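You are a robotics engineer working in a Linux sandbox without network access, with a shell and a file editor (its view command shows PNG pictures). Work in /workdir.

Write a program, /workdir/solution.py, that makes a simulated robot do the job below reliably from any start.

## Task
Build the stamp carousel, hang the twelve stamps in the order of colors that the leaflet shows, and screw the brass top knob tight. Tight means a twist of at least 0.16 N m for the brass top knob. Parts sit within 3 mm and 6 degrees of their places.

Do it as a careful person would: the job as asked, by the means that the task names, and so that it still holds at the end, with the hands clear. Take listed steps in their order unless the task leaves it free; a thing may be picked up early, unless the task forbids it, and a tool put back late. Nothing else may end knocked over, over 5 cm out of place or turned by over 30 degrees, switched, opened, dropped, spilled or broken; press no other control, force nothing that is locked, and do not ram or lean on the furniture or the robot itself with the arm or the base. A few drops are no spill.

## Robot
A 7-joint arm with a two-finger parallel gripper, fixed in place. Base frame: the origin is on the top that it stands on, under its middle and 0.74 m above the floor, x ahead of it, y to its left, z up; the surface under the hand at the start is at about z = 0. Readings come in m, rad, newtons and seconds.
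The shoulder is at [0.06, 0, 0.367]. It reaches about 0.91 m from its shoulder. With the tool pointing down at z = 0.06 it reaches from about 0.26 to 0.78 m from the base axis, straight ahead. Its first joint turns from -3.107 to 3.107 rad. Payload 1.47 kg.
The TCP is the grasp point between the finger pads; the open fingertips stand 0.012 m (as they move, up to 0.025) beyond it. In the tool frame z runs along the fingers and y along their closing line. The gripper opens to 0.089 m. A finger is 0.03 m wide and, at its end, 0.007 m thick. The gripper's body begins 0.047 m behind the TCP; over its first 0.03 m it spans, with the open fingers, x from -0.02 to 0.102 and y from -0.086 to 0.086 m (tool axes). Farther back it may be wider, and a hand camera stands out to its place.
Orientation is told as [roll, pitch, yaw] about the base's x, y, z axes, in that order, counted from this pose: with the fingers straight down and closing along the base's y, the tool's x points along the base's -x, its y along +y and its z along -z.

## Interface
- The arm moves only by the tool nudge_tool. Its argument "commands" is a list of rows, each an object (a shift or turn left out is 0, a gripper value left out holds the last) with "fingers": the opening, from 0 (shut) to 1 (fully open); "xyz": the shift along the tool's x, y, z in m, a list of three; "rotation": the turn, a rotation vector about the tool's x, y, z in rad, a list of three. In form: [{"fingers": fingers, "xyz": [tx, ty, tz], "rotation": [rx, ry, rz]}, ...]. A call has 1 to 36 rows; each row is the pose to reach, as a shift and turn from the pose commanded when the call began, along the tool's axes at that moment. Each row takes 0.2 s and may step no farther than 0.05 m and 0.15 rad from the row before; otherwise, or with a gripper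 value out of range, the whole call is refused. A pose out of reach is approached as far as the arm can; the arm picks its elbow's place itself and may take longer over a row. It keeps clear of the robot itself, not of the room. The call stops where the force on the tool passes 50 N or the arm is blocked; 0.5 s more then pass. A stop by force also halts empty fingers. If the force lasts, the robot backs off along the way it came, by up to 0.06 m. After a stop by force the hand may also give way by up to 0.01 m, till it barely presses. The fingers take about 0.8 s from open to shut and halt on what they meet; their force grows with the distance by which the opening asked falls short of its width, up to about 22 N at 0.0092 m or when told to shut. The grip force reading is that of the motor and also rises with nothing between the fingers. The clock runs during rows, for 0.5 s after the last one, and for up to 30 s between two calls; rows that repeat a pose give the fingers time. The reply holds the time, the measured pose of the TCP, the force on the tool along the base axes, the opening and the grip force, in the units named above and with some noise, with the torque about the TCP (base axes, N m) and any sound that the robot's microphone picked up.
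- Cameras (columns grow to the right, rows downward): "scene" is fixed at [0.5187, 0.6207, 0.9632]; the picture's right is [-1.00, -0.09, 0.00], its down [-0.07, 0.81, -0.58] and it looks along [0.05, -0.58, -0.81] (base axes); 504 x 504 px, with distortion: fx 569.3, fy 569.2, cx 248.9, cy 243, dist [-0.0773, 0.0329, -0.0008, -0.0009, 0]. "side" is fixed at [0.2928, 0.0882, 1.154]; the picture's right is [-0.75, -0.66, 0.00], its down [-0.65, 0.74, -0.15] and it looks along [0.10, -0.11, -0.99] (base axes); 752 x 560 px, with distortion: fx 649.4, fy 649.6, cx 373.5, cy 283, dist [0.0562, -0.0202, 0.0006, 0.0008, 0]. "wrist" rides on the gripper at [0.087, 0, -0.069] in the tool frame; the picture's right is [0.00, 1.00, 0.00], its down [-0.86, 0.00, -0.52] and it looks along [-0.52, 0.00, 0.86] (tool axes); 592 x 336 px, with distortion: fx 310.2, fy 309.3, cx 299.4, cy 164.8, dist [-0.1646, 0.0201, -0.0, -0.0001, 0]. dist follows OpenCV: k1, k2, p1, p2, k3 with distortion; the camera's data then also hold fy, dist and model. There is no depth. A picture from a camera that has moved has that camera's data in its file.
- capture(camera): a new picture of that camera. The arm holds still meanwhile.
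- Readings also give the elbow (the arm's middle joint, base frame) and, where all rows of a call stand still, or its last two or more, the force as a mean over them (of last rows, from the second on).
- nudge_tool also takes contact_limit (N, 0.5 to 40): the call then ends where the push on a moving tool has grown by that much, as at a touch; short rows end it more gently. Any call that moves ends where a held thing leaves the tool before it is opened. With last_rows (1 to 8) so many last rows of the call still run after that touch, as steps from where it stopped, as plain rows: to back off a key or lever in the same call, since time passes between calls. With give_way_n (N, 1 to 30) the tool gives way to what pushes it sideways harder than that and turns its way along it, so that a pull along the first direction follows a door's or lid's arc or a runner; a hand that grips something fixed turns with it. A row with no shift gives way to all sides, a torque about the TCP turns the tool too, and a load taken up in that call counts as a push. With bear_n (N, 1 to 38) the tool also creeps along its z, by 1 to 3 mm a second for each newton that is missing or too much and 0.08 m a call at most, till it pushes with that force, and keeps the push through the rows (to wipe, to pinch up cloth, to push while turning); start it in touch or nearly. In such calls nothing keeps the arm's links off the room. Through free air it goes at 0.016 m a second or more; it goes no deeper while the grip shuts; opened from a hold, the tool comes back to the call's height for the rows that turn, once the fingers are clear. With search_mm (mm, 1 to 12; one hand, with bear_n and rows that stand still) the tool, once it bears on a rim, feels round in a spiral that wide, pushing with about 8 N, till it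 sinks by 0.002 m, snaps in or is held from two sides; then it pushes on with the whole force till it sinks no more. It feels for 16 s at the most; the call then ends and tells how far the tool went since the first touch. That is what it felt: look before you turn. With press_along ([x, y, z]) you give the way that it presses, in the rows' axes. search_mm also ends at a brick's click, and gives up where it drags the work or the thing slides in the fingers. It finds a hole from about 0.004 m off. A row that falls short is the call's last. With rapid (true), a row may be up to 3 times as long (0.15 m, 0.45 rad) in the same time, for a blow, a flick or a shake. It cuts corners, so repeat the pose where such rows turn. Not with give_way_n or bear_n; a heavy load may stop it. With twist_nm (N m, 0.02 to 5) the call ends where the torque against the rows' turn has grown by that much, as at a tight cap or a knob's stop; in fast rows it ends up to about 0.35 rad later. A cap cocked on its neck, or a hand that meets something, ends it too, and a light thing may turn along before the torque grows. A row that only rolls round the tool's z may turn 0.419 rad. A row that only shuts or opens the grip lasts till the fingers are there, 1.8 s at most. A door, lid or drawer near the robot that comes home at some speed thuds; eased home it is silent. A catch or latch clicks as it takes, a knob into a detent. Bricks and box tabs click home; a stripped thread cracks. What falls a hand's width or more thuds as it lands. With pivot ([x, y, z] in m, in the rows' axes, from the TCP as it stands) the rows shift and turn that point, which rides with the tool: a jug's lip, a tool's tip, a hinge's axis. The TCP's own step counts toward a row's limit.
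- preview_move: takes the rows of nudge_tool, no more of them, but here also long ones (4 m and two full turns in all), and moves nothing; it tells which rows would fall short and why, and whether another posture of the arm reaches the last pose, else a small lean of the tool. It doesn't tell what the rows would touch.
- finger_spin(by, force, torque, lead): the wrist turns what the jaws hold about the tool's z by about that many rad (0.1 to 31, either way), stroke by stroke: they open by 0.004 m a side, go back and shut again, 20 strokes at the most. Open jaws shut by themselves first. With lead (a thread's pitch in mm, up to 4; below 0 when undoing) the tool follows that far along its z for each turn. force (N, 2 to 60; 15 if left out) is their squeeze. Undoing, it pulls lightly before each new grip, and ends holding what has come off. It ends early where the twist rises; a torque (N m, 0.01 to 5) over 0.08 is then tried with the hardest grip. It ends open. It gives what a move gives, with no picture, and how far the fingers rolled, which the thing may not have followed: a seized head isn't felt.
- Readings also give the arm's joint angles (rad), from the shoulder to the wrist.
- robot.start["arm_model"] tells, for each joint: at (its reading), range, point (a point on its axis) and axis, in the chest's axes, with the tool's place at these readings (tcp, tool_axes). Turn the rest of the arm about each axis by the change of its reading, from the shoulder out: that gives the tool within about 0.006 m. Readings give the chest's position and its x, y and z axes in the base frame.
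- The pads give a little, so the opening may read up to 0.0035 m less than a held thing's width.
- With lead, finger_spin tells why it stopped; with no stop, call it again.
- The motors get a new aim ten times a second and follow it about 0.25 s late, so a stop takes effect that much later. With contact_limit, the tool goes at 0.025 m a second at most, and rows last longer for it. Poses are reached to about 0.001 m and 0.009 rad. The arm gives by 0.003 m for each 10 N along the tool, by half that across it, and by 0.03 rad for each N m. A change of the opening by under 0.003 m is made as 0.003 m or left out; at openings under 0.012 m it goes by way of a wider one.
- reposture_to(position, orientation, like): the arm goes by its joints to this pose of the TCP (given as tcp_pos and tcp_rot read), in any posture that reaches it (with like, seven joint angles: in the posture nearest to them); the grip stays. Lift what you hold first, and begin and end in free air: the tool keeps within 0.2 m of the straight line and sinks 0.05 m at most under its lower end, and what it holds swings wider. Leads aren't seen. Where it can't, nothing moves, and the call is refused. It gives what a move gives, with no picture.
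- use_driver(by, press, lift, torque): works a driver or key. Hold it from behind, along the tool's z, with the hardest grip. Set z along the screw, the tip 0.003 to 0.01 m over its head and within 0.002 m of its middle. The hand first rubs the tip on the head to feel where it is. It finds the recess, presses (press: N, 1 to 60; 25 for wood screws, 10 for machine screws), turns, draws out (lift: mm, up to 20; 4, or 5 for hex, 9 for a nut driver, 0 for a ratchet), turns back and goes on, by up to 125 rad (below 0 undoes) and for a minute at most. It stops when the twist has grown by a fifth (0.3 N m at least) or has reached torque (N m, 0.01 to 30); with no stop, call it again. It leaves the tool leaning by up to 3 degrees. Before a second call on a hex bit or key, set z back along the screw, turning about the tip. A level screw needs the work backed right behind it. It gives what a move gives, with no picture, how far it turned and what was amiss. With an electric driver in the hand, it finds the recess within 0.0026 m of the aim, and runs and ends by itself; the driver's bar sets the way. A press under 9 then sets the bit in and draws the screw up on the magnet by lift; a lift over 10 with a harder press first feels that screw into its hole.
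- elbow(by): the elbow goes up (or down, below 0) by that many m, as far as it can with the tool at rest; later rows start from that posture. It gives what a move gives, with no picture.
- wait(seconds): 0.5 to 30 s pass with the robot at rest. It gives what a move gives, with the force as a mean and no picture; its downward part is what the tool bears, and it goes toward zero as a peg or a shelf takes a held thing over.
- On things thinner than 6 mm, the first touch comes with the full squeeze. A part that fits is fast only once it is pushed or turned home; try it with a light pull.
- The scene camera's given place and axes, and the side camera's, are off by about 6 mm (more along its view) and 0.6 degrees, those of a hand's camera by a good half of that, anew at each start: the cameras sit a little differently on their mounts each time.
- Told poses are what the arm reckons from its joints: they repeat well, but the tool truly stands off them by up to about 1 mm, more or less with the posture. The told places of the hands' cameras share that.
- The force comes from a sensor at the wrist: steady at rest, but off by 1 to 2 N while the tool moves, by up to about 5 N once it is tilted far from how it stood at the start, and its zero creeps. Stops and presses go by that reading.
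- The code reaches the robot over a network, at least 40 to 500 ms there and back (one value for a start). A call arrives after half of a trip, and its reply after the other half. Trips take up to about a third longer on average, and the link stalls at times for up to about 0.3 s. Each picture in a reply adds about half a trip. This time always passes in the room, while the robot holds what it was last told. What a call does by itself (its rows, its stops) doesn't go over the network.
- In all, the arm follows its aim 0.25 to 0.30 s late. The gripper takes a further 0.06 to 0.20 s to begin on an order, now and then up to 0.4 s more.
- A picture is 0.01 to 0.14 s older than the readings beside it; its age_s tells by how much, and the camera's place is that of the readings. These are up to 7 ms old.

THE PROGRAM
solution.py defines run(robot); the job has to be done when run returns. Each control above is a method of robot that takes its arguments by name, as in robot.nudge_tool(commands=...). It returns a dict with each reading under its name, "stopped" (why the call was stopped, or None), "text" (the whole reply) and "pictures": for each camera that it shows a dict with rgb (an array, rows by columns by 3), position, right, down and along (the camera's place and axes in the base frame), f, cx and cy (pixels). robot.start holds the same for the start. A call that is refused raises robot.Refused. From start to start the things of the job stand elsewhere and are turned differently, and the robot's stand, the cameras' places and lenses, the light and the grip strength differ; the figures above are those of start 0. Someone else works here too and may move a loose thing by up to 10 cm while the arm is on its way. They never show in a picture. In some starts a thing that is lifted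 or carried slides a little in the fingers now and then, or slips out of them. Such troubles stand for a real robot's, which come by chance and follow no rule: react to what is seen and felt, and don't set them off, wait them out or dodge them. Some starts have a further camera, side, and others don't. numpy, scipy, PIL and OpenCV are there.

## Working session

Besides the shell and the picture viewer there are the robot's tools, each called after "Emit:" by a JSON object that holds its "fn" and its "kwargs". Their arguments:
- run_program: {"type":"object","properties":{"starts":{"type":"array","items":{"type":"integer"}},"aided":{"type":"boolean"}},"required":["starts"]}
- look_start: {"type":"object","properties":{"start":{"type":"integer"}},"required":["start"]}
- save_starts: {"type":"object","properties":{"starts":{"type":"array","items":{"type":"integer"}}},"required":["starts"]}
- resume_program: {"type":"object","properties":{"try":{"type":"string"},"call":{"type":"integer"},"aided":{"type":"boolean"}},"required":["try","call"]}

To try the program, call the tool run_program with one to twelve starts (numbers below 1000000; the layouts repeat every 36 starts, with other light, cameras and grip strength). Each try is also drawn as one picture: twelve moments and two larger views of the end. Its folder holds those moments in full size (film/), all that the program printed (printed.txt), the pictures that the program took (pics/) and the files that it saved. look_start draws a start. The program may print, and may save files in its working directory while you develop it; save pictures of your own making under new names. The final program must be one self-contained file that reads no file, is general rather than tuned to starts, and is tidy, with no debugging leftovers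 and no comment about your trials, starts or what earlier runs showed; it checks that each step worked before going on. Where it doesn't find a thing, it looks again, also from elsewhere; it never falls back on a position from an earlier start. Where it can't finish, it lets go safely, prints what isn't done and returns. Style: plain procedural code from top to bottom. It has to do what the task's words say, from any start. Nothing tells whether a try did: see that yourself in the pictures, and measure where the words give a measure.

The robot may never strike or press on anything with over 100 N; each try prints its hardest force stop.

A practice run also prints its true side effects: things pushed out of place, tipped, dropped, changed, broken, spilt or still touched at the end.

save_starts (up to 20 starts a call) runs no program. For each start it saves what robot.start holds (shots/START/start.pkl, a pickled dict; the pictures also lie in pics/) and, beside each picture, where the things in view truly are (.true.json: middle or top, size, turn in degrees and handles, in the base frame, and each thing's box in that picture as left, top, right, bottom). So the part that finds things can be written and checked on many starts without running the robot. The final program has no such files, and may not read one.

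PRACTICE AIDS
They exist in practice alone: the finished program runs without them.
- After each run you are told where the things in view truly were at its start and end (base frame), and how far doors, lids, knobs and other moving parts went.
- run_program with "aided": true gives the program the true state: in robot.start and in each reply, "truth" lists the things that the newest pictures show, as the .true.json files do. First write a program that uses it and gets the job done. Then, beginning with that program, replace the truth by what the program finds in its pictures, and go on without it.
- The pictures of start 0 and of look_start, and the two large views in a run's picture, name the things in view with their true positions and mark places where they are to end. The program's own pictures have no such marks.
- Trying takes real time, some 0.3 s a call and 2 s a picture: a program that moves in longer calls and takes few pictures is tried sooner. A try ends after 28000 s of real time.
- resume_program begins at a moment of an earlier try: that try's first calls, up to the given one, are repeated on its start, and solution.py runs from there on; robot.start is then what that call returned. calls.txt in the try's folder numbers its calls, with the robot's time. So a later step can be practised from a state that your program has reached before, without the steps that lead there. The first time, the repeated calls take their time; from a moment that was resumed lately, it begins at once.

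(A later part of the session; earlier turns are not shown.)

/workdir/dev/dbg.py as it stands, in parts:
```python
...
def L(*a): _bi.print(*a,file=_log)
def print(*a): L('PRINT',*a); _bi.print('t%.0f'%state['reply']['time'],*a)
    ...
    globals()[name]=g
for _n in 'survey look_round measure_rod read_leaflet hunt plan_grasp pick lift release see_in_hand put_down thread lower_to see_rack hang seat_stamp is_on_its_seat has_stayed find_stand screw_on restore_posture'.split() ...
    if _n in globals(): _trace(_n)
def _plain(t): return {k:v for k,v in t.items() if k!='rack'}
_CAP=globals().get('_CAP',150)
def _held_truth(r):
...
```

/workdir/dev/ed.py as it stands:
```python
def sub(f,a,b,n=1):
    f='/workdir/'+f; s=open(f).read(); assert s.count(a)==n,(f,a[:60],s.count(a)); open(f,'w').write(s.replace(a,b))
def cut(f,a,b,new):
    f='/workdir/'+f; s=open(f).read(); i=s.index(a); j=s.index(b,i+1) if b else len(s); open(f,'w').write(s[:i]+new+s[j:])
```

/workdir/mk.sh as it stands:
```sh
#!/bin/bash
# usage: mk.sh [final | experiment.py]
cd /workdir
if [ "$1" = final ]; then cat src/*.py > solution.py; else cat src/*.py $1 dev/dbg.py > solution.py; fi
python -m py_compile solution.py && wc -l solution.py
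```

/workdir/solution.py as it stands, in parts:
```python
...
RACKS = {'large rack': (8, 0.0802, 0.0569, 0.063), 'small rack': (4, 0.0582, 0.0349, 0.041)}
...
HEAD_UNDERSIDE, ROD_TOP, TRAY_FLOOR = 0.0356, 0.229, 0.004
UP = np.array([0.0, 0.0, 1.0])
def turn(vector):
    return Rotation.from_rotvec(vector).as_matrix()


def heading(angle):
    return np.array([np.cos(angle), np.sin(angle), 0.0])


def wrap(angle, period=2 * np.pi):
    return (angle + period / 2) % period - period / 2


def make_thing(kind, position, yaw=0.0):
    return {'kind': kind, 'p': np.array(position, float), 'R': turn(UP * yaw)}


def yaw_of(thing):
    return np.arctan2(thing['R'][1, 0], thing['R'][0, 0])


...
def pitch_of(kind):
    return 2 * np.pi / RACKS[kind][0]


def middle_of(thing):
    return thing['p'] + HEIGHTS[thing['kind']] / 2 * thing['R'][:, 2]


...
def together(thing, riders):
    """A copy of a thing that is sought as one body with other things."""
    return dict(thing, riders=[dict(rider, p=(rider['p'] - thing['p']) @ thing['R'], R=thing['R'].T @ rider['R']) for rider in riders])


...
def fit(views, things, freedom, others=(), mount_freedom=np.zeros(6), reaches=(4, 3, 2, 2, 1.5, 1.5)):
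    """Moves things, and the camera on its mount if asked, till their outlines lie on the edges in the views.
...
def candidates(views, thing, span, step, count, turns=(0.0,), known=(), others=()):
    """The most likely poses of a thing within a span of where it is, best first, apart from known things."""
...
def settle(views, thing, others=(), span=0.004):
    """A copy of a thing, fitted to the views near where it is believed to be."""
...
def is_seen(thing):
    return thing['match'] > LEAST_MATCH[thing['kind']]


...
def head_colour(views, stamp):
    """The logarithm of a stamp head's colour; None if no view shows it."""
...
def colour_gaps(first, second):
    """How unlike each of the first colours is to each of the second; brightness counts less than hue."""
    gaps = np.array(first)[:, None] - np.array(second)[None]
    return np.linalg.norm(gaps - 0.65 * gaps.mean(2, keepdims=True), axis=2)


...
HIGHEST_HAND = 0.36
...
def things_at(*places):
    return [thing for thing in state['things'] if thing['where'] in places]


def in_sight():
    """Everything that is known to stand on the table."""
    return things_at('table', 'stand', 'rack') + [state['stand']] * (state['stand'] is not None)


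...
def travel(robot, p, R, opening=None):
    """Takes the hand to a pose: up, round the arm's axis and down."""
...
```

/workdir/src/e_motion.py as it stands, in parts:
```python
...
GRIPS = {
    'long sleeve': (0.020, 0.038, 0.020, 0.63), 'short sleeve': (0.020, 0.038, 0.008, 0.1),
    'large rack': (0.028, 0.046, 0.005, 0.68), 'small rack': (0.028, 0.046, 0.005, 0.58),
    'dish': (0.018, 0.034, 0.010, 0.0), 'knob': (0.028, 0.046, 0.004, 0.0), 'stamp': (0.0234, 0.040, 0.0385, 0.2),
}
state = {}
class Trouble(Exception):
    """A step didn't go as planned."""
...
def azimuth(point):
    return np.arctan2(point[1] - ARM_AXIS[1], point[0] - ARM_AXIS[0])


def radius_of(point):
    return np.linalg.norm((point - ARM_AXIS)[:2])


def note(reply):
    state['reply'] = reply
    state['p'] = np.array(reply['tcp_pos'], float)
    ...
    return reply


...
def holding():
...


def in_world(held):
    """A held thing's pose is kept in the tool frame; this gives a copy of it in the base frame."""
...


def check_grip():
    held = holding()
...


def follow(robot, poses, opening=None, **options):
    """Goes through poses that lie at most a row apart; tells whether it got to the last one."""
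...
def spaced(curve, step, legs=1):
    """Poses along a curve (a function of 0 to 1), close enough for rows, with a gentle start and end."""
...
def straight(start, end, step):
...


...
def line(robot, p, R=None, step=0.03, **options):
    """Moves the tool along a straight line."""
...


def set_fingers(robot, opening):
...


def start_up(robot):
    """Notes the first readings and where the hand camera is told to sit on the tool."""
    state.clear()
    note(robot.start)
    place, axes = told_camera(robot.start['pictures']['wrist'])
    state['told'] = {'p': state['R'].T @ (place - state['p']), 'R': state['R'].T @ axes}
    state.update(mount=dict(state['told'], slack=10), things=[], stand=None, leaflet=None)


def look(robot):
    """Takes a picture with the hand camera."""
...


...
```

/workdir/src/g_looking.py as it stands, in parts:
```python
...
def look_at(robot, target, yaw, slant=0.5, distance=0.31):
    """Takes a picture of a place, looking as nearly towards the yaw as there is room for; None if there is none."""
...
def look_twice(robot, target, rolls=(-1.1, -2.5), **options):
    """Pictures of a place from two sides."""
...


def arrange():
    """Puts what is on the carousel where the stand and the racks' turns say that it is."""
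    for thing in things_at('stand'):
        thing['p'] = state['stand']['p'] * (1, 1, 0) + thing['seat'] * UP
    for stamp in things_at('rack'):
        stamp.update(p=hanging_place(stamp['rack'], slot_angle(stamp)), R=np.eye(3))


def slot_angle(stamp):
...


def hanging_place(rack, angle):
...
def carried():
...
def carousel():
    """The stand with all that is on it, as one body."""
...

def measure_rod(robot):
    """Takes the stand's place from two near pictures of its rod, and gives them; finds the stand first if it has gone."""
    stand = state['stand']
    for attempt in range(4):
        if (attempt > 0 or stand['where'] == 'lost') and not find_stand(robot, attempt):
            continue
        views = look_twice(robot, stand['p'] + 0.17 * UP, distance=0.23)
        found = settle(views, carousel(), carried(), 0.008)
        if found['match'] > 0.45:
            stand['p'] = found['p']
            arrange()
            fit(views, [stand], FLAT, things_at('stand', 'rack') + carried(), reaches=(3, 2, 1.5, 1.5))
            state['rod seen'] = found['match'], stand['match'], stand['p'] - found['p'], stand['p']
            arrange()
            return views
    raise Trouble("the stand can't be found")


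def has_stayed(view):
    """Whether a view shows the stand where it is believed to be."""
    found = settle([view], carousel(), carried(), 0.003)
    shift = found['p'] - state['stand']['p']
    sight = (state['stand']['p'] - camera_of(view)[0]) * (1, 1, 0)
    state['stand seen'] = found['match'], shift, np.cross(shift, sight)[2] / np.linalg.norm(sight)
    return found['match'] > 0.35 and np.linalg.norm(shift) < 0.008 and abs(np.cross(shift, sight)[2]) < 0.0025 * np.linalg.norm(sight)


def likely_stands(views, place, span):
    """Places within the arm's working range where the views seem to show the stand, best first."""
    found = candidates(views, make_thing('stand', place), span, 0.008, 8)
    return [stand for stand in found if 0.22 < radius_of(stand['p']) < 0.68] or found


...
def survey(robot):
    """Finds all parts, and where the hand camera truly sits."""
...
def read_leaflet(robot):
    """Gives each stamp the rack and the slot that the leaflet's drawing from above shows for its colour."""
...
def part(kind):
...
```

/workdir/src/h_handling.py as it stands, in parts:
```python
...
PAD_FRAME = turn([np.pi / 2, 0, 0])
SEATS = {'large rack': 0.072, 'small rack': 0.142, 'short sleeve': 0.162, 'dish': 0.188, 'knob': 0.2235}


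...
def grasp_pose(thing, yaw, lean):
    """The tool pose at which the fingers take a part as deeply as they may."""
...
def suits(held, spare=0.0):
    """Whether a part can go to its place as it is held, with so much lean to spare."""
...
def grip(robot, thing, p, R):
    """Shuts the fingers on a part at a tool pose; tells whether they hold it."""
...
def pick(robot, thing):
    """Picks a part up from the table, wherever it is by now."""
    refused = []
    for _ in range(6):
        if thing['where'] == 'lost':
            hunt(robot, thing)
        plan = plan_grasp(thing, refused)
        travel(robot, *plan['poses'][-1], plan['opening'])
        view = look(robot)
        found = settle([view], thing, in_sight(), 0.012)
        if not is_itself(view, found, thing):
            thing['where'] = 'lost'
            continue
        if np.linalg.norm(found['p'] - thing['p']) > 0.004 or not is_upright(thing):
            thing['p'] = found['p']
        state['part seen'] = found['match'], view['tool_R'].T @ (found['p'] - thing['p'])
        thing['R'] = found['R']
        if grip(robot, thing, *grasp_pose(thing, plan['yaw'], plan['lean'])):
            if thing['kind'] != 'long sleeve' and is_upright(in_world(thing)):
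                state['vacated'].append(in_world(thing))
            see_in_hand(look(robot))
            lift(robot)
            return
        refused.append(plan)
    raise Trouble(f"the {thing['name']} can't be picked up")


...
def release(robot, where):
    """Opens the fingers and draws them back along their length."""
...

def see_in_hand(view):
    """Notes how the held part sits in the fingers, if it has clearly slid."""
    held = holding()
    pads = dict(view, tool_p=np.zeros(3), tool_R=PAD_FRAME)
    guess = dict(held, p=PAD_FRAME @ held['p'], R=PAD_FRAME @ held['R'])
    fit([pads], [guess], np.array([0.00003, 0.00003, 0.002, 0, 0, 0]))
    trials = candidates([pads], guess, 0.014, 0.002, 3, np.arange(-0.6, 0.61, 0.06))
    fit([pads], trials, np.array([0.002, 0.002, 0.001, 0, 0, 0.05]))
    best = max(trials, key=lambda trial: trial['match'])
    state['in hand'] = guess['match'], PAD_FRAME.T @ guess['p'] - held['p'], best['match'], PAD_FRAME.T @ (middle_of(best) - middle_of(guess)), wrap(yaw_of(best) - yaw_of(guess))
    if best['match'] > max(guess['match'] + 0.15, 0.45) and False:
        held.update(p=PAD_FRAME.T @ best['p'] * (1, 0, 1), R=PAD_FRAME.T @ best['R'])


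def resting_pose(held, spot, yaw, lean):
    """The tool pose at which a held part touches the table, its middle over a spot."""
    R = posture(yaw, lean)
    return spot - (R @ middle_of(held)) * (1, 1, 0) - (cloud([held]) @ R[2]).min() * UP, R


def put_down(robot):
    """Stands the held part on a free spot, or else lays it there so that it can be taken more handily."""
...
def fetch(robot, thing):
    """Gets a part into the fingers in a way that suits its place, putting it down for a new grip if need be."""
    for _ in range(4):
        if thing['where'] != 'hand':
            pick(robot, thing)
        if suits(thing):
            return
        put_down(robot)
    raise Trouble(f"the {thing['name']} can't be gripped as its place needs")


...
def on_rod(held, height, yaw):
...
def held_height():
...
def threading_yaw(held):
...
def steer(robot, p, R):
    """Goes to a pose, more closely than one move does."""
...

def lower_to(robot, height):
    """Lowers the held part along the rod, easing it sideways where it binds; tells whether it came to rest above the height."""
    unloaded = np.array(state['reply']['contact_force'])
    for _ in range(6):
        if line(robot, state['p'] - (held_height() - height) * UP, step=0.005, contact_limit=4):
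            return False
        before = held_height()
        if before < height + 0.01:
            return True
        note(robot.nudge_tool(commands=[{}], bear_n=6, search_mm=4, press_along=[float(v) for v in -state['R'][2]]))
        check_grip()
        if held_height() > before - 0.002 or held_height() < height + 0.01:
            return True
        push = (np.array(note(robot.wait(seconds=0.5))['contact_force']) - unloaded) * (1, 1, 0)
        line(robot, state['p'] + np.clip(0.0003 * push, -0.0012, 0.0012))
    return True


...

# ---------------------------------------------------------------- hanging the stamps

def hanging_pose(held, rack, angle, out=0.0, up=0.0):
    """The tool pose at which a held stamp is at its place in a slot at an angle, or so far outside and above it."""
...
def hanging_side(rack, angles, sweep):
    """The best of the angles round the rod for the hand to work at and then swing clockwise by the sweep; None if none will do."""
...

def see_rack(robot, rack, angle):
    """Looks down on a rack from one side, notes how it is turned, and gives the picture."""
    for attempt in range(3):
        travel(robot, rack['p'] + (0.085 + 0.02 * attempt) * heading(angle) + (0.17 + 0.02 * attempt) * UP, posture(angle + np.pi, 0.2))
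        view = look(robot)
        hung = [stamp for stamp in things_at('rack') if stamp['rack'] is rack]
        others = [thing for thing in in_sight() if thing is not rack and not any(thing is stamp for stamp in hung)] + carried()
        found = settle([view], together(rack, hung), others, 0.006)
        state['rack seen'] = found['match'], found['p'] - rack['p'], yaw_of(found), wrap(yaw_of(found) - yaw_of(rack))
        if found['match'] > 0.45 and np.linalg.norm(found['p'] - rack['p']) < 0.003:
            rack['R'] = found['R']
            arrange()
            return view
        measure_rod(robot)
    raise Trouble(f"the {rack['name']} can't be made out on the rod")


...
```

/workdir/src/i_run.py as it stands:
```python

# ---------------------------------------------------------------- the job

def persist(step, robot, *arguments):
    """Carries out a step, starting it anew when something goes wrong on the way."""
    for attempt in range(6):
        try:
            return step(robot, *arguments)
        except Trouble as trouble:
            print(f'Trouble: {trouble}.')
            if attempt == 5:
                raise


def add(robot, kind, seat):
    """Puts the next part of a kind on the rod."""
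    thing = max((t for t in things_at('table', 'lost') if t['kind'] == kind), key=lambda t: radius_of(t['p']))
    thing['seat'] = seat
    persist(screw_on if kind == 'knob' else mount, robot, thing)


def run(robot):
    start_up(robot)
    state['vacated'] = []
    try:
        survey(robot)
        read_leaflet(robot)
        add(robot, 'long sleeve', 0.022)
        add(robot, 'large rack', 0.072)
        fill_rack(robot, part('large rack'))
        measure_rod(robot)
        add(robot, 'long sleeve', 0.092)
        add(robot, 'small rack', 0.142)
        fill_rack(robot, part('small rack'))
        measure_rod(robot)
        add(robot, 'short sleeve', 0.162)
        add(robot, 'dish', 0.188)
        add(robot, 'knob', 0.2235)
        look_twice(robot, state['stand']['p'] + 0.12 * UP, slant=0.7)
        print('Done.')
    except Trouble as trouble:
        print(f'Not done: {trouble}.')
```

```bash
cd /workdir/dev && python - <<'E'
from ed import *
f='src/h_handling.py'
sub(f,"SEATS = {'large rack': 0.072, 'small rack': 0.142, 'short sleeve': 0.162, 'dish': 0.188, 'knob': 0.2235}\n","")
cut(f,"def lower_to(","# ---------------------------------------------------------------- hanging",'''def lower_to_seat(robot, seat):
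    """Lowers the held part along the rod, easing it on where it binds; tells whether it came to rest."""
    unloaded, seated, stuck = np.array(state['reply']['contact_force']), min(seat + 0.004, ROD_TOP - 0.0043), False
    for _ in range(8):
        if line(robot, state['p'] - (held_height() - seat + 0.006) * UP, step=0.005, contact_limit=4):
            return False
        before = held_height()
        if before < seated:
            break
        search = {'search_mm': 4} if stuck or before > ROD_TOP - 0.008 else {}
        note(robot.nudge_tool(commands=[{}] * (1 if search else 25), bear_n=6, press_along=[float(v) for v in -state['R'][2]], **search))
        check_grip()
        stuck = held_height() > before - 0.002
        if (stuck and search) or held_height() < seated:
            break
        push = (np.array(note(robot.wait(seconds=0.5))['contact_force']) - unloaded) * (1, 1, 0)
        line(robot, state['p'] + np.clip(0.0003 * push, -0.0012, 0.0012))
    return True


def thread(robot, thing):
    """Slides a part down the rod to its seat, and keeps hold of it."""
    fetch(robot, thing)
    stand = state['stand']
    view = look_at(robot, stand['p'] + 0.11 * UP, azimuth(stand['p']) - 1.4, 1.0, 0.27)
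    if view is None or not has_stayed(view):
        view = measure_rod(robot)[-1]
    check_slide(view)
    yaw = threading_yaw(thing)
    travel(robot, *on_rod(thing, ROD_TOP + 0.02, yaw))
    steer(robot, *on_rod(thing, ROD_TOP + 0.01, yaw))
    rests = lower_to_seat(robot, thing['seat'])
    aside = np.linalg.norm((in_world(thing)['p'] - stand['p'])[:2])
    state['seat seen'] = held_height() - thing['seat'], aside
    if not rests or not thing['seat'] - 0.005 < held_height() < min(thing['seat'] + 0.015, ROD_TOP - 0.0015) or aside > 0.009:
        line(robot, state['p'] + (ROD_TOP + 0.03 - held_height()) * UP, step=0.005, contact_limit=15)
        put_down(robot)
        measure_rod(robot)
        raise Trouble(f"the {thing['name']} didn't go down to its seat")


def is_by_the_rod(thing, distance):
    return np.linalg.norm((thing['p'] - state['stand']['p'])[:2]) < distance


def is_on_its_seat(robot, thing):
    """Whether a part that left the fingers by the rod is on its seat; if so, that is noted."""
    if thing['where'] != 'lost' or not is_by_the_rod(thing, 0.02):
        return False
    seated = make_thing(thing['kind'], state['stand']['p'] * (1, 1, 0) + thing['seat'] * UP)
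    for rolls in ((-1.1, -2.5), (-0.4, -1.8)):
        views = look_twice(robot, state['stand']['p'] + 0.17 * UP, rolls, distance=0.23)
        found = settle(views, seated, things_at('stand', 'rack'), 0.008)
        state['on seat seen'] = found['match'], found['p'] - seated['p']
        if is_seen(found):
            thing.update(where='stand', R=found['R'])
            arrange()
            measure_rod(robot, views)
            return True
    return False


def mount(robot, thing):
    """Puts a part on the rod and lets go of it, unless it has slid there by itself."""
    if thing['where'] == 'stand' or is_on_its_seat(robot, thing):
        return
    thread(robot, thing)
    release(robot, 'lost')
    if not is_on_its_seat(robot, thing):
        raise Trouble(f"the {thing['name']} isn't on its seat")


''')
cut(f,"def see_rack(",None,'''def stamps_of(rack):
    return [thing for thing in state['things'] if thing.get('rack') is rack]


def see_turn(view, rack):
    """Notes how a view shows a rack to be turned, by its slots and its stamps' colours; tells whether it shows it on the rod."""
    count, pitch = RACKS[rack['kind']][0], pitch_of(rack['kind'])
    hung = [stamp for stamp in stamps_of(rack) if stamp['where'] == 'rack']
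    others = [thing for thing in in_sight() if thing is not rack and not any(thing is stamp for stamp in hung)] + carried()
    found = settle([view], together(rack, hung), others, 0.006)
    state[rack['kind'] + ' seen'] = found['match'], found['p'] - rack['p'], yaw_of(found), wrap(yaw_of(found) - yaw_of(rack))
    if found['match'] < 0.45 or np.linalg.norm(found['p'] - rack['p']) > 0.003:
        return False
    unlike = np.zeros(count)
    for k in range(count):
        colour = head_colour([view], make_thing('stamp', hanging_place(rack, yaw_of(found) + k * pitch)))
        for stamp in hung:
            unlike[k - stamp['slot']] += 0.3 if colour is None else min(colour_gaps([colour], [stamp['colour']])[0, 0], 0.6)
    state[rack['kind'] + ' colours seen'] = len(hung), unlike[0], unlike[1:].min()
    unlike[0] -= 0.3
    rack['R'] = turn(UP * (yaw_of(found) + np.argmin(unlike) * pitch))
    arrange()
    return True


def see_rack(robot, rack, angle):
    """Looks down on a rack from one side, notes how the racks are turned, and gives the picture."""
    for attempt in range(3):
        view = look_at(robot, rack['p'] + 0.03 * heading(angle), angle + np.pi + 0.4 * attempt, 0.7, 0.28)
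        if view is not None and see_turn(view, rack):
            if rack['kind'] == 'small rack':
                see_turn(view, part('large rack'))
            return view
        measure_rod(robot)
    raise Trouble(f"the {rack['name']} can't be made out on the rod")


def inspect_slot(robot, stamp, side):
    """Looks whether and how well a stamp hangs in its slot; gives its head as it is seen."""
    rack = stamp['rack']
    view = see_rack(robot, rack, side + wrap(slot_angle(stamp) - side) / 2)
    others = [thing for thing in in_sight() if thing is not stamp and thing is not rack]
    place = hanging_place(rack, slot_angle(stamp))
    heads = [settle([view], make_thing('head', place + out * heading(slot_angle(stamp))), others, 0.005) for out in (0, 0.011)]
    head = max(heads, key=lambda head: head['match'])
    state['head seen'] = head['match'], turn(-UP * slot_angle(stamp)) @ (head['p'] - place), colour_gaps([head_colour([view], head)], [stamp['colour']])[0, 0]
    stamp.update(p=place, where='rack' if is_seen(head) else 'lost', checked=is_seen(head) and np.linalg.norm(head['p'] - place) < 0.002)
    arrange()
    return head


def insert_stamp(robot, stamp, side):
    """Fetches a stamp and slides its neck into its slot from outside."""
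    rack = stamp['rack']
    fetch(robot, stamp)
    check_slide(see_rack(robot, rack, side + wrap(slot_angle(stamp) - side) / 2))
    if stamp_at_hand([stamp], side) is None:
        raise Trouble(f"the {rack['name']} has been turned")
    outside, inside = [hanging_pose(stamp, rack, slot_angle(stamp), out, 0.01) for out in (0.037, 0)]
    travel(robot, *outside)
    line(robot, *inside, step=0.004, contact_limit=3)
    if np.linalg.norm(state['p'] - inside[0]) > 0.006:
        line(robot, *outside, step=0.005)
        put_down(robot)
        raise Trouble(f"the {stamp['name']} didn't go into its slot")


def take_hung_stamp(robot, stamp, head):
    """Takes hold of a stamp in its slot, where its head is seen, and raises it a little."""
    angle = slot_angle(stamp)
    p, R = grasp_pose(dict(stamp, p=head['p']), angle + np.pi, GRIPS['stamp'][3])
    travel(robot, p - 0.05 * R[:, 2], R, GRIPS['stamp'][1])
    stamp['p'] = head['p']
    if not grip(robot, stamp, p, R):
        raise Trouble(f"the {stamp['name']} can't be gripped in its slot")


def angle_round_rod(place):
    return np.arctan2(*(place - state['stand']['p'])[1::-1])


def seat_stamp(robot, stamp, end):
    """Turns the rack by the held stamp, whose neck is in its slot, to an end angle, and lets the stamp down."""
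    rack, start = stamp['rack'], slot_angle(stamp)
    try:
        follow(robot, straight((state['p'], state['R']), hanging_pose(stamp, rack, start, 0, 0.008), 0.004)
               + spaced(lambda s: hanging_pose(stamp, rack, start + s * wrap(end - start), 0, 0.008), 0.005), contact_limit=8)
        line(robot, *hanging_pose(stamp, rack, angle_round_rod(in_world(stamp)['p']), 0, -0.003), step=0.003, contact_limit=2.5)
        release(robot, 'rack')
    finally:
        rack['R'] = turn(UP * (angle_round_rod((stamp if holding() is None else in_world(stamp))['p']) - stamp['slot'] * pitch_of(rack['kind'])))
        stamp['checked'] = False
        arrange()


def stamp_at_hand(stamps, side):
    """Of these stamps, the one whose slot is nearest to a side and has room for the hand; None if there is none."""
    for stamp in sorted(stamps, key=lambda stamp: abs(wrap(slot_angle(stamp) - side))):
        if abs(wrap(slot_angle(stamp) - side)) < 1.3 and hanging_side(stamp['rack'], [slot_angle(stamp)], 0) is not None:
            return stamp
    return None


def waiting_stamps(rack):
    return [stamp for stamp in stamps_of(rack) if not stamp.get('checked')]


def misalignment(rack):
    """How far a rack is turned from where the leaflet shows it over the large rack."""
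    return wrap(yaw_of(rack) - yaw_of(part('large rack')))


def end_angle(stamp, side):
    """Where to leave a slot: so that the next one comes to the working side, or at last as the leaflet shows it."""
    rack, pitch = stamp['rack'], pitch_of(stamp['rack']['kind'])
    aligned = slot_angle(stamp) - misalignment(rack)
    if all(other is stamp for other in waiting_stamps(rack)):
        if abs(misalignment(rack)) < 0.3 or abs(wrap(aligned - side + pitch / 2)) < pitch / 2 + 0.25:
            return aligned
    return side - pitch


def working_side(rack):
    side = hanging_side(rack, np.arange(0, 2 * np.pi, 0.1), pitch_of(rack['kind']))
    if side is None:
        raise Trouble(f"there is no room to hang stamps on the {rack['name']}")
    return side


def serve_slot(robot, rack):
    """Hangs the stamp of the slot at hand, or takes hold of it if it hangs there, and turns the rack on by it."""
    side = working_side(rack)
    stamp = stamp_at_hand(waiting_stamps(rack), side) or stamp_at_hand(stamps_of(rack), side)
    if stamp is None:
        raise Trouble(f"no slot of the {rack['name']} can be reached")
    if holding() is not None and holding() is not stamp:
        put_down(robot)
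    if stamp['where'] == 'rack' or (stamp['where'] == 'lost' and is_by_the_rod(stamp, 0.11)):
        head = inspect_slot(robot, stamp, side)
        if stamp['where'] == 'rack':
            take_hung_stamp(robot, stamp, head)
    if not is_by_the_rod(in_world(stamp), 0.085) or stamp['where'] != 'hand':
        insert_stamp(robot, stamp, side)
    seat_stamp(robot, stamp, end_angle(stamp, side))
    inspect_slot(robot, stamp, side)


def number_slots(robot, rack):
    """Counts an empty rack's slots so that, filled in turn, it ends lined up with the large rack."""
    count, pitch, side = RACKS[rack['kind']][0], pitch_of(rack['kind']), working_side(rack)
    see_rack(robot, rack, side)
    last = np.argmin(np.abs(wrap(yaw_of(part('large rack')) + np.arange(count) * pitch - side + pitch / 2)))
    first = stamp_at_hand(stamps_of(rack), side)
    if first is not None:
        rack['R'] = turn(UP * (slot_angle(first) - (last + 1) * pitch))


def fill_rack(robot, rack):
    """Hangs a rack's stamps one after the other from the same side, turning the rack on by a slot each time."""
    persist(number_slots, robot, rack)
    for _ in range(4 * RACKS[rack['kind']][0]):
        persist(serve_slot, robot, rack)
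        if not waiting_stamps(rack) and abs(misalignment(rack)) < 0.045:
            return
    raise Trouble(f"the stamps don't hang on the {rack['name']} as they should")


# ---------------------------------------------------------------- the knob

TIGHT_KNOB = 0.2163


def see_knob(robot, knob):
    """Notes how high the knob sits on the rod, or that it isn't there."""
    views = look_twice(robot, state['stand']['p'] + 0.21 * UP, slant=0.9, distance=0.22)
    trials = [make_thing('knob', state['stand']['p'] * (1, 1, 0) + height * UP) for height in np.linspace(TIGHT_KNOB, knob['seat'], 4)]
    fit(views, trials, np.array([0.003, 0.003, 0.003, 0, 0, 0]))
    found = max(trials, key=lambda trial: trial['match'])
    state['knob seen'] = found['match'], found['p'] - state['stand']['p']
    knob.update(p=found['p'], R=found['R'], where='stand' if is_seen(found) else 'lost')


def screw_on(robot, knob):
    """Sets the knob on the rod and turns it down till it is tight."""
    if knob['where'] == 'lost' and is_by_the_rod(knob, 0.02):
        see_knob(robot, knob)
    if knob['where'] == 'stand':
        p, R = grasp_pose(knob, azimuth(knob['p']) - 1.4, 0)
        travel(robot, p + 0.03 * UP, R, GRIPS['knob'][1])
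        steer(robot, p, R)
        robot.finger_spin(by=-6, force=25, lead=-1.25)
    else:
        thread(robot, knob)
        knob.update(in_world(knob), where='stand')
        if np.linalg.norm((state['p'] - knob['p'])[:2]) > 0.001 or state['R'][2, 2] > -0.9995:
            set_fingers(robot, 0.042)
            steer(robot, *grasp_pose(make_thing('knob', knob['p']), np.arctan2(state['R'][1, 1], state['R'][0, 1]) - np.pi / 2, 0))
    lowest = state['p'][2] - 0.012
    while not note(robot.finger_spin(by=20, force=15, torque=0.24, lead=1.25))['stopped'] and state['p'][2] > lowest:
        pass
    tight = 'torque' in str(state['reply']['stopped'])
    line(robot, state['p'] + 0.05 * UP)
    see_knob(robot, knob)
    if not tight or knob['where'] != 'stand' or knob['p'][2] > TIGHT_KNOB + 0.003:
        raise Trouble("the knob didn't come tight")
''')
cut(f,"def see_in_hand(","def resting_pose",'''def check_slide(view):
    """Notes how the held part sits in the fingers, if it has clearly slid."""
    held = holding()
    pads = dict(view, tool_p=np.zeros(3), tool_R=PAD_FRAME)
    told = dict(held, p=PAD_FRAME @ held['p'], R=PAD_FRAME @ held['R'])
    guess = dict(told)
    fit([pads], [guess], np.array([0.0003, 0.0003, 0.001, 0, 0, 0.003]), reaches=(4, 3, 2, 1.5))
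    trials = candidates([pads], guess, 0.014, 0.002, 3, np.arange(-0.6, 0.61, 0.06))
    fit([pads], trials, np.array([0.002, 0.002, 0.001, 0, 0, 0.05]))
    best = max(trials, key=lambda trial: trial['match'])
    ray = middle_of(held) - state['mount']['p']
    ray /= np.linalg.norm(ray)
    d = PAD_FRAME.T @ (middle_of(best) - middle_of(told))
    state['in hand'] = guess['match'], best['match'], 1000 * np.array([d @ np.cross([0, 1, 0], ray), d @ ray]).round(4), wrap(yaw_of(best) - yaw_of(told))
    if not suits(held) and False:
        raise Trouble(f"the {held['name']} has slid in the fingers")


''')
sub(f,"see_in_hand(look(robot))","check_slide(look(robot))")

f='src/g_looking.py'
sub(f,"def measure_rod(robot):","def measure_rod(robot, views=None):")
sub(f,"""        views = look_twice(robot, stand['p'] + 0.17 * UP, distance=0.23)
        found""","""        if attempt > 0 or views is None:
            views = look_twice(robot, stand['p'] + 0.17 * UP, distance=0.23)
        found""")
cut(f,"def has_stayed(","def likely_stands",'''def has_stayed(view):
    """Whether a view shows the stand where it is believed to be."""
    found = settle([view], carousel(), carried(), 0.003)
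    state['stand seen'] = found['match'], found['p'] - state['stand']['p']
    return found['match'] > 0.4 and np.linalg.norm(found['p'] - state['stand']['p']) < 0.003


''')
sub(f,"""    for thing in things_at('stand'):
        thing['p'] = state['stand']['p'] * (1, 1, 0) + thing['seat'] * UP""","""    for thing in things_at('stand'):
        thing['p'] = state['stand']['p'] * (1, 1, 0) + thing['seat'] * UP""")
sub('src/e_motion.py',"things=[], stand=None","things=[], vacated=[], stand=None")
open('/workdir/src/i_run.py','w').write('''

# ---------------------------------------------------------------- the job

def persist(step, robot, *arguments):
    """Carries out a step, starting it anew when something goes wrong on the way."""
    for attempt in range(6):
        try:
            return step(robot, *arguments)
        except (Trouble, robot.Refused) as trouble:
            if attempt == 5:
                raise
            print(f'Trying again: {trouble}.')
            if holding() is None and state['reply']['gripper_width'] < 0.02:
                set_fingers(robot, 0.034)
                line(robot, state['p'] - 0.04 * state['R'][:, 2], step=0.01)


def get_ready(robot):
    survey(robot)
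    read_leaflet(robot)


def add(robot, kind, seat):
    """Puts the next part of a kind on the rod."""
    thing = max((t for t in things_at('table', 'lost') if t['kind'] == kind), key=lambda t: radius_of(t['p']))
    thing['seat'] = seat
    persist(screw_on if kind == 'knob' else mount, robot, thing)


def let_go(robot):
    """Leaves the hand empty and clear of the work."""
    try:
        if holding() is not None:
            put_down(robot)
    except (Trouble, robot.Refused):
        if holding() is not None:
            line(robot, state['p'] - held_height() * UP, step=0.005, contact_limit=3)
            release(robot, 'lost')
    line(robot, [*state['p'][:2], HIGHEST_HAND], contact_limit=10)


def run(robot):
    start_up(robot)
    try:
        persist(get_ready, robot)
        add(robot, 'long sleeve', 0.022)
        add(robot, 'large rack', 0.072)
        fill_rack(robot, part('large rack'))
        add(robot, 'long sleeve', 0.092)
        add(robot, 'small rack', 0.142)
        fill_rack(robot, part('small rack'))
        add(robot, 'short sleeve', 0.162)
        add(robot, 'dish', 0.188)
        add(robot, 'knob', 0.2235)
        print('Done.')
    except (Trouble, robot.Refused) as trouble:
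        missing = sorted({thing['kind'] for thing in things_at('table', 'lost', 'hand')})
        print(f"Not done: {trouble}. The knob isn't tight; not in place: {', '.join(missing) or 'nothing else known'}.")
        let_go(robot)
''')
E
cd /workdir; sed -i "s/'survey look_round measure_rod read_leaflet hunt plan_grasp pick lift release see_in_hand put_down thread lower_to see_rack hang seat_stamp is_on_its_seat has_stayed find_stand screw_on restore_posture'/'survey look_round measure_rod read_leaflet hunt plan_grasp pick lift release check_slide put_down thread lower_to_seat see_rack insert_stamp take_hung_stamp inspect_slot seat_stamp is_on_its_seat has_stayed find_stand screw_on see_knob restore_posture let_go'/; s/_CAP',150/_CAP',260/" dev/dbg.py; ./mk.sh; python -m pyflakes solution.py 2>/dev/null | head
```

```text
1769 solution.py
```

```bash
cd /workdir/dev && python - <<'E'
from ed import *
f='src/h_handling.py'
sub(f,"        robot.finger_spin(by=-6, force=25, lead=-1.25)\n","")
sub(f,"""    lowest = state['p'][2] - 0.012
    while not note(robot.finger_spin(by=20, force=15, torque=0.24, lead=1.25))['stopped'] and state['p'][2] > lowest:
        pass
""","""    for _ in range(4):
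        if note(robot.finger_spin(by=15, force=15, torque=0.24, lead=1.25))['stopped']:
            break
""")
sub(f,"""        head = inspect_slot(robot, stamp, side)
        if stamp['where'] == 'rack':
            take_hung_stamp(robot, stamp, head)
    if not is_by_the_rod(in_world(stamp), 0.085) or stamp['where'] != 'hand':
        insert_stamp(robot, stamp, side)
""","""        inspect_slot(robot, stamp, side)
    if stamp['where'] == 'rack':
        take_hung_stamp(robot, stamp)
    else:
        insert_stamp(robot, stamp, side)
""")
sub(f,'''hangs in its slot; gives its head as it is seen."""''','''hangs in its slot, and notes where it is."""''')
sub(f,"colour_gaps([head_colour([view], head)], [stamp['colour']])[0, 0]","-1.0 if head_colour([view], head) is None else colour_gaps([head_colour([view], head)], [stamp['colour']])[0, 0]")
sub(f,"""    stamp.update(p=place, where='rack' if is_seen(head) else 'lost', checked=is_seen(head) and np.linalg.norm(head['p'] - place) < 0.002)
    arrange()
    return head
""","""    stamp.update(p=head['p'], R=head['R'], where='rack' if is_seen(head) else 'lost',
                 checked=is_seen(head) and np.linalg.norm(head['p'] - place) < 0.002)
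""")
cut(f,"def take_hung_stamp(","def angle_round_rod",'''def take_hung_stamp(robot, stamp):
    p, R = grasp_pose(stamp, slot_angle(stamp) + np.pi, GRIPS['stamp'][3])
    travel(robot, p - 0.05 * R[:, 2], R, GRIPS['stamp'][1])
    if not grip(robot, stamp, p, R):
        raise Trouble(f"the {stamp['name']} can't be gripped in its slot")


''')
E
cat > e20.py <<'E'


_job=run
def run(robot):
    _job(robot)
    knobs=[t for t in things_at('stand') if t['kind']=='knob']
    if not knobs: return
    k=knobs[0]; p,R=grasp_pose(k,azimuth(k['p'])-2.4,0)
    travel(robot,p+0.03*UP,R,0.046); steer(robot,p,R); set_fingers(robot,0); out=[]
    m0=note(robot.wait(seconds=0.5))['moment'][2]
    for i in range(10):
        r=note(robot.nudge_tool(commands=[{'rotation':[0,0,0.015]}]+[{'rotation':[0,0,0.03]}]*3)); out.append((round(r['tcp_rot'][2],3),round(r['moment'][2]-m0,3)))
        if abs(out[-1][1])>0.33: break
    L('TWIST',out)
    set_fingers(robot,0.046); line(robot,state['p']+0.05*UP)
    v=look_at(robot,state['stand']['p']+0.12*UP,azimuth(k['p'])-1.4,0.9,0.3); see_turn(v,part('small rack')); see_turn(v,part('large rack')); L('AFTER',state['small rack seen'],state['large rack seen'])
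E
cd ..; ./mk.sh dev/e20.py
```

```text
1780 solution.py
```

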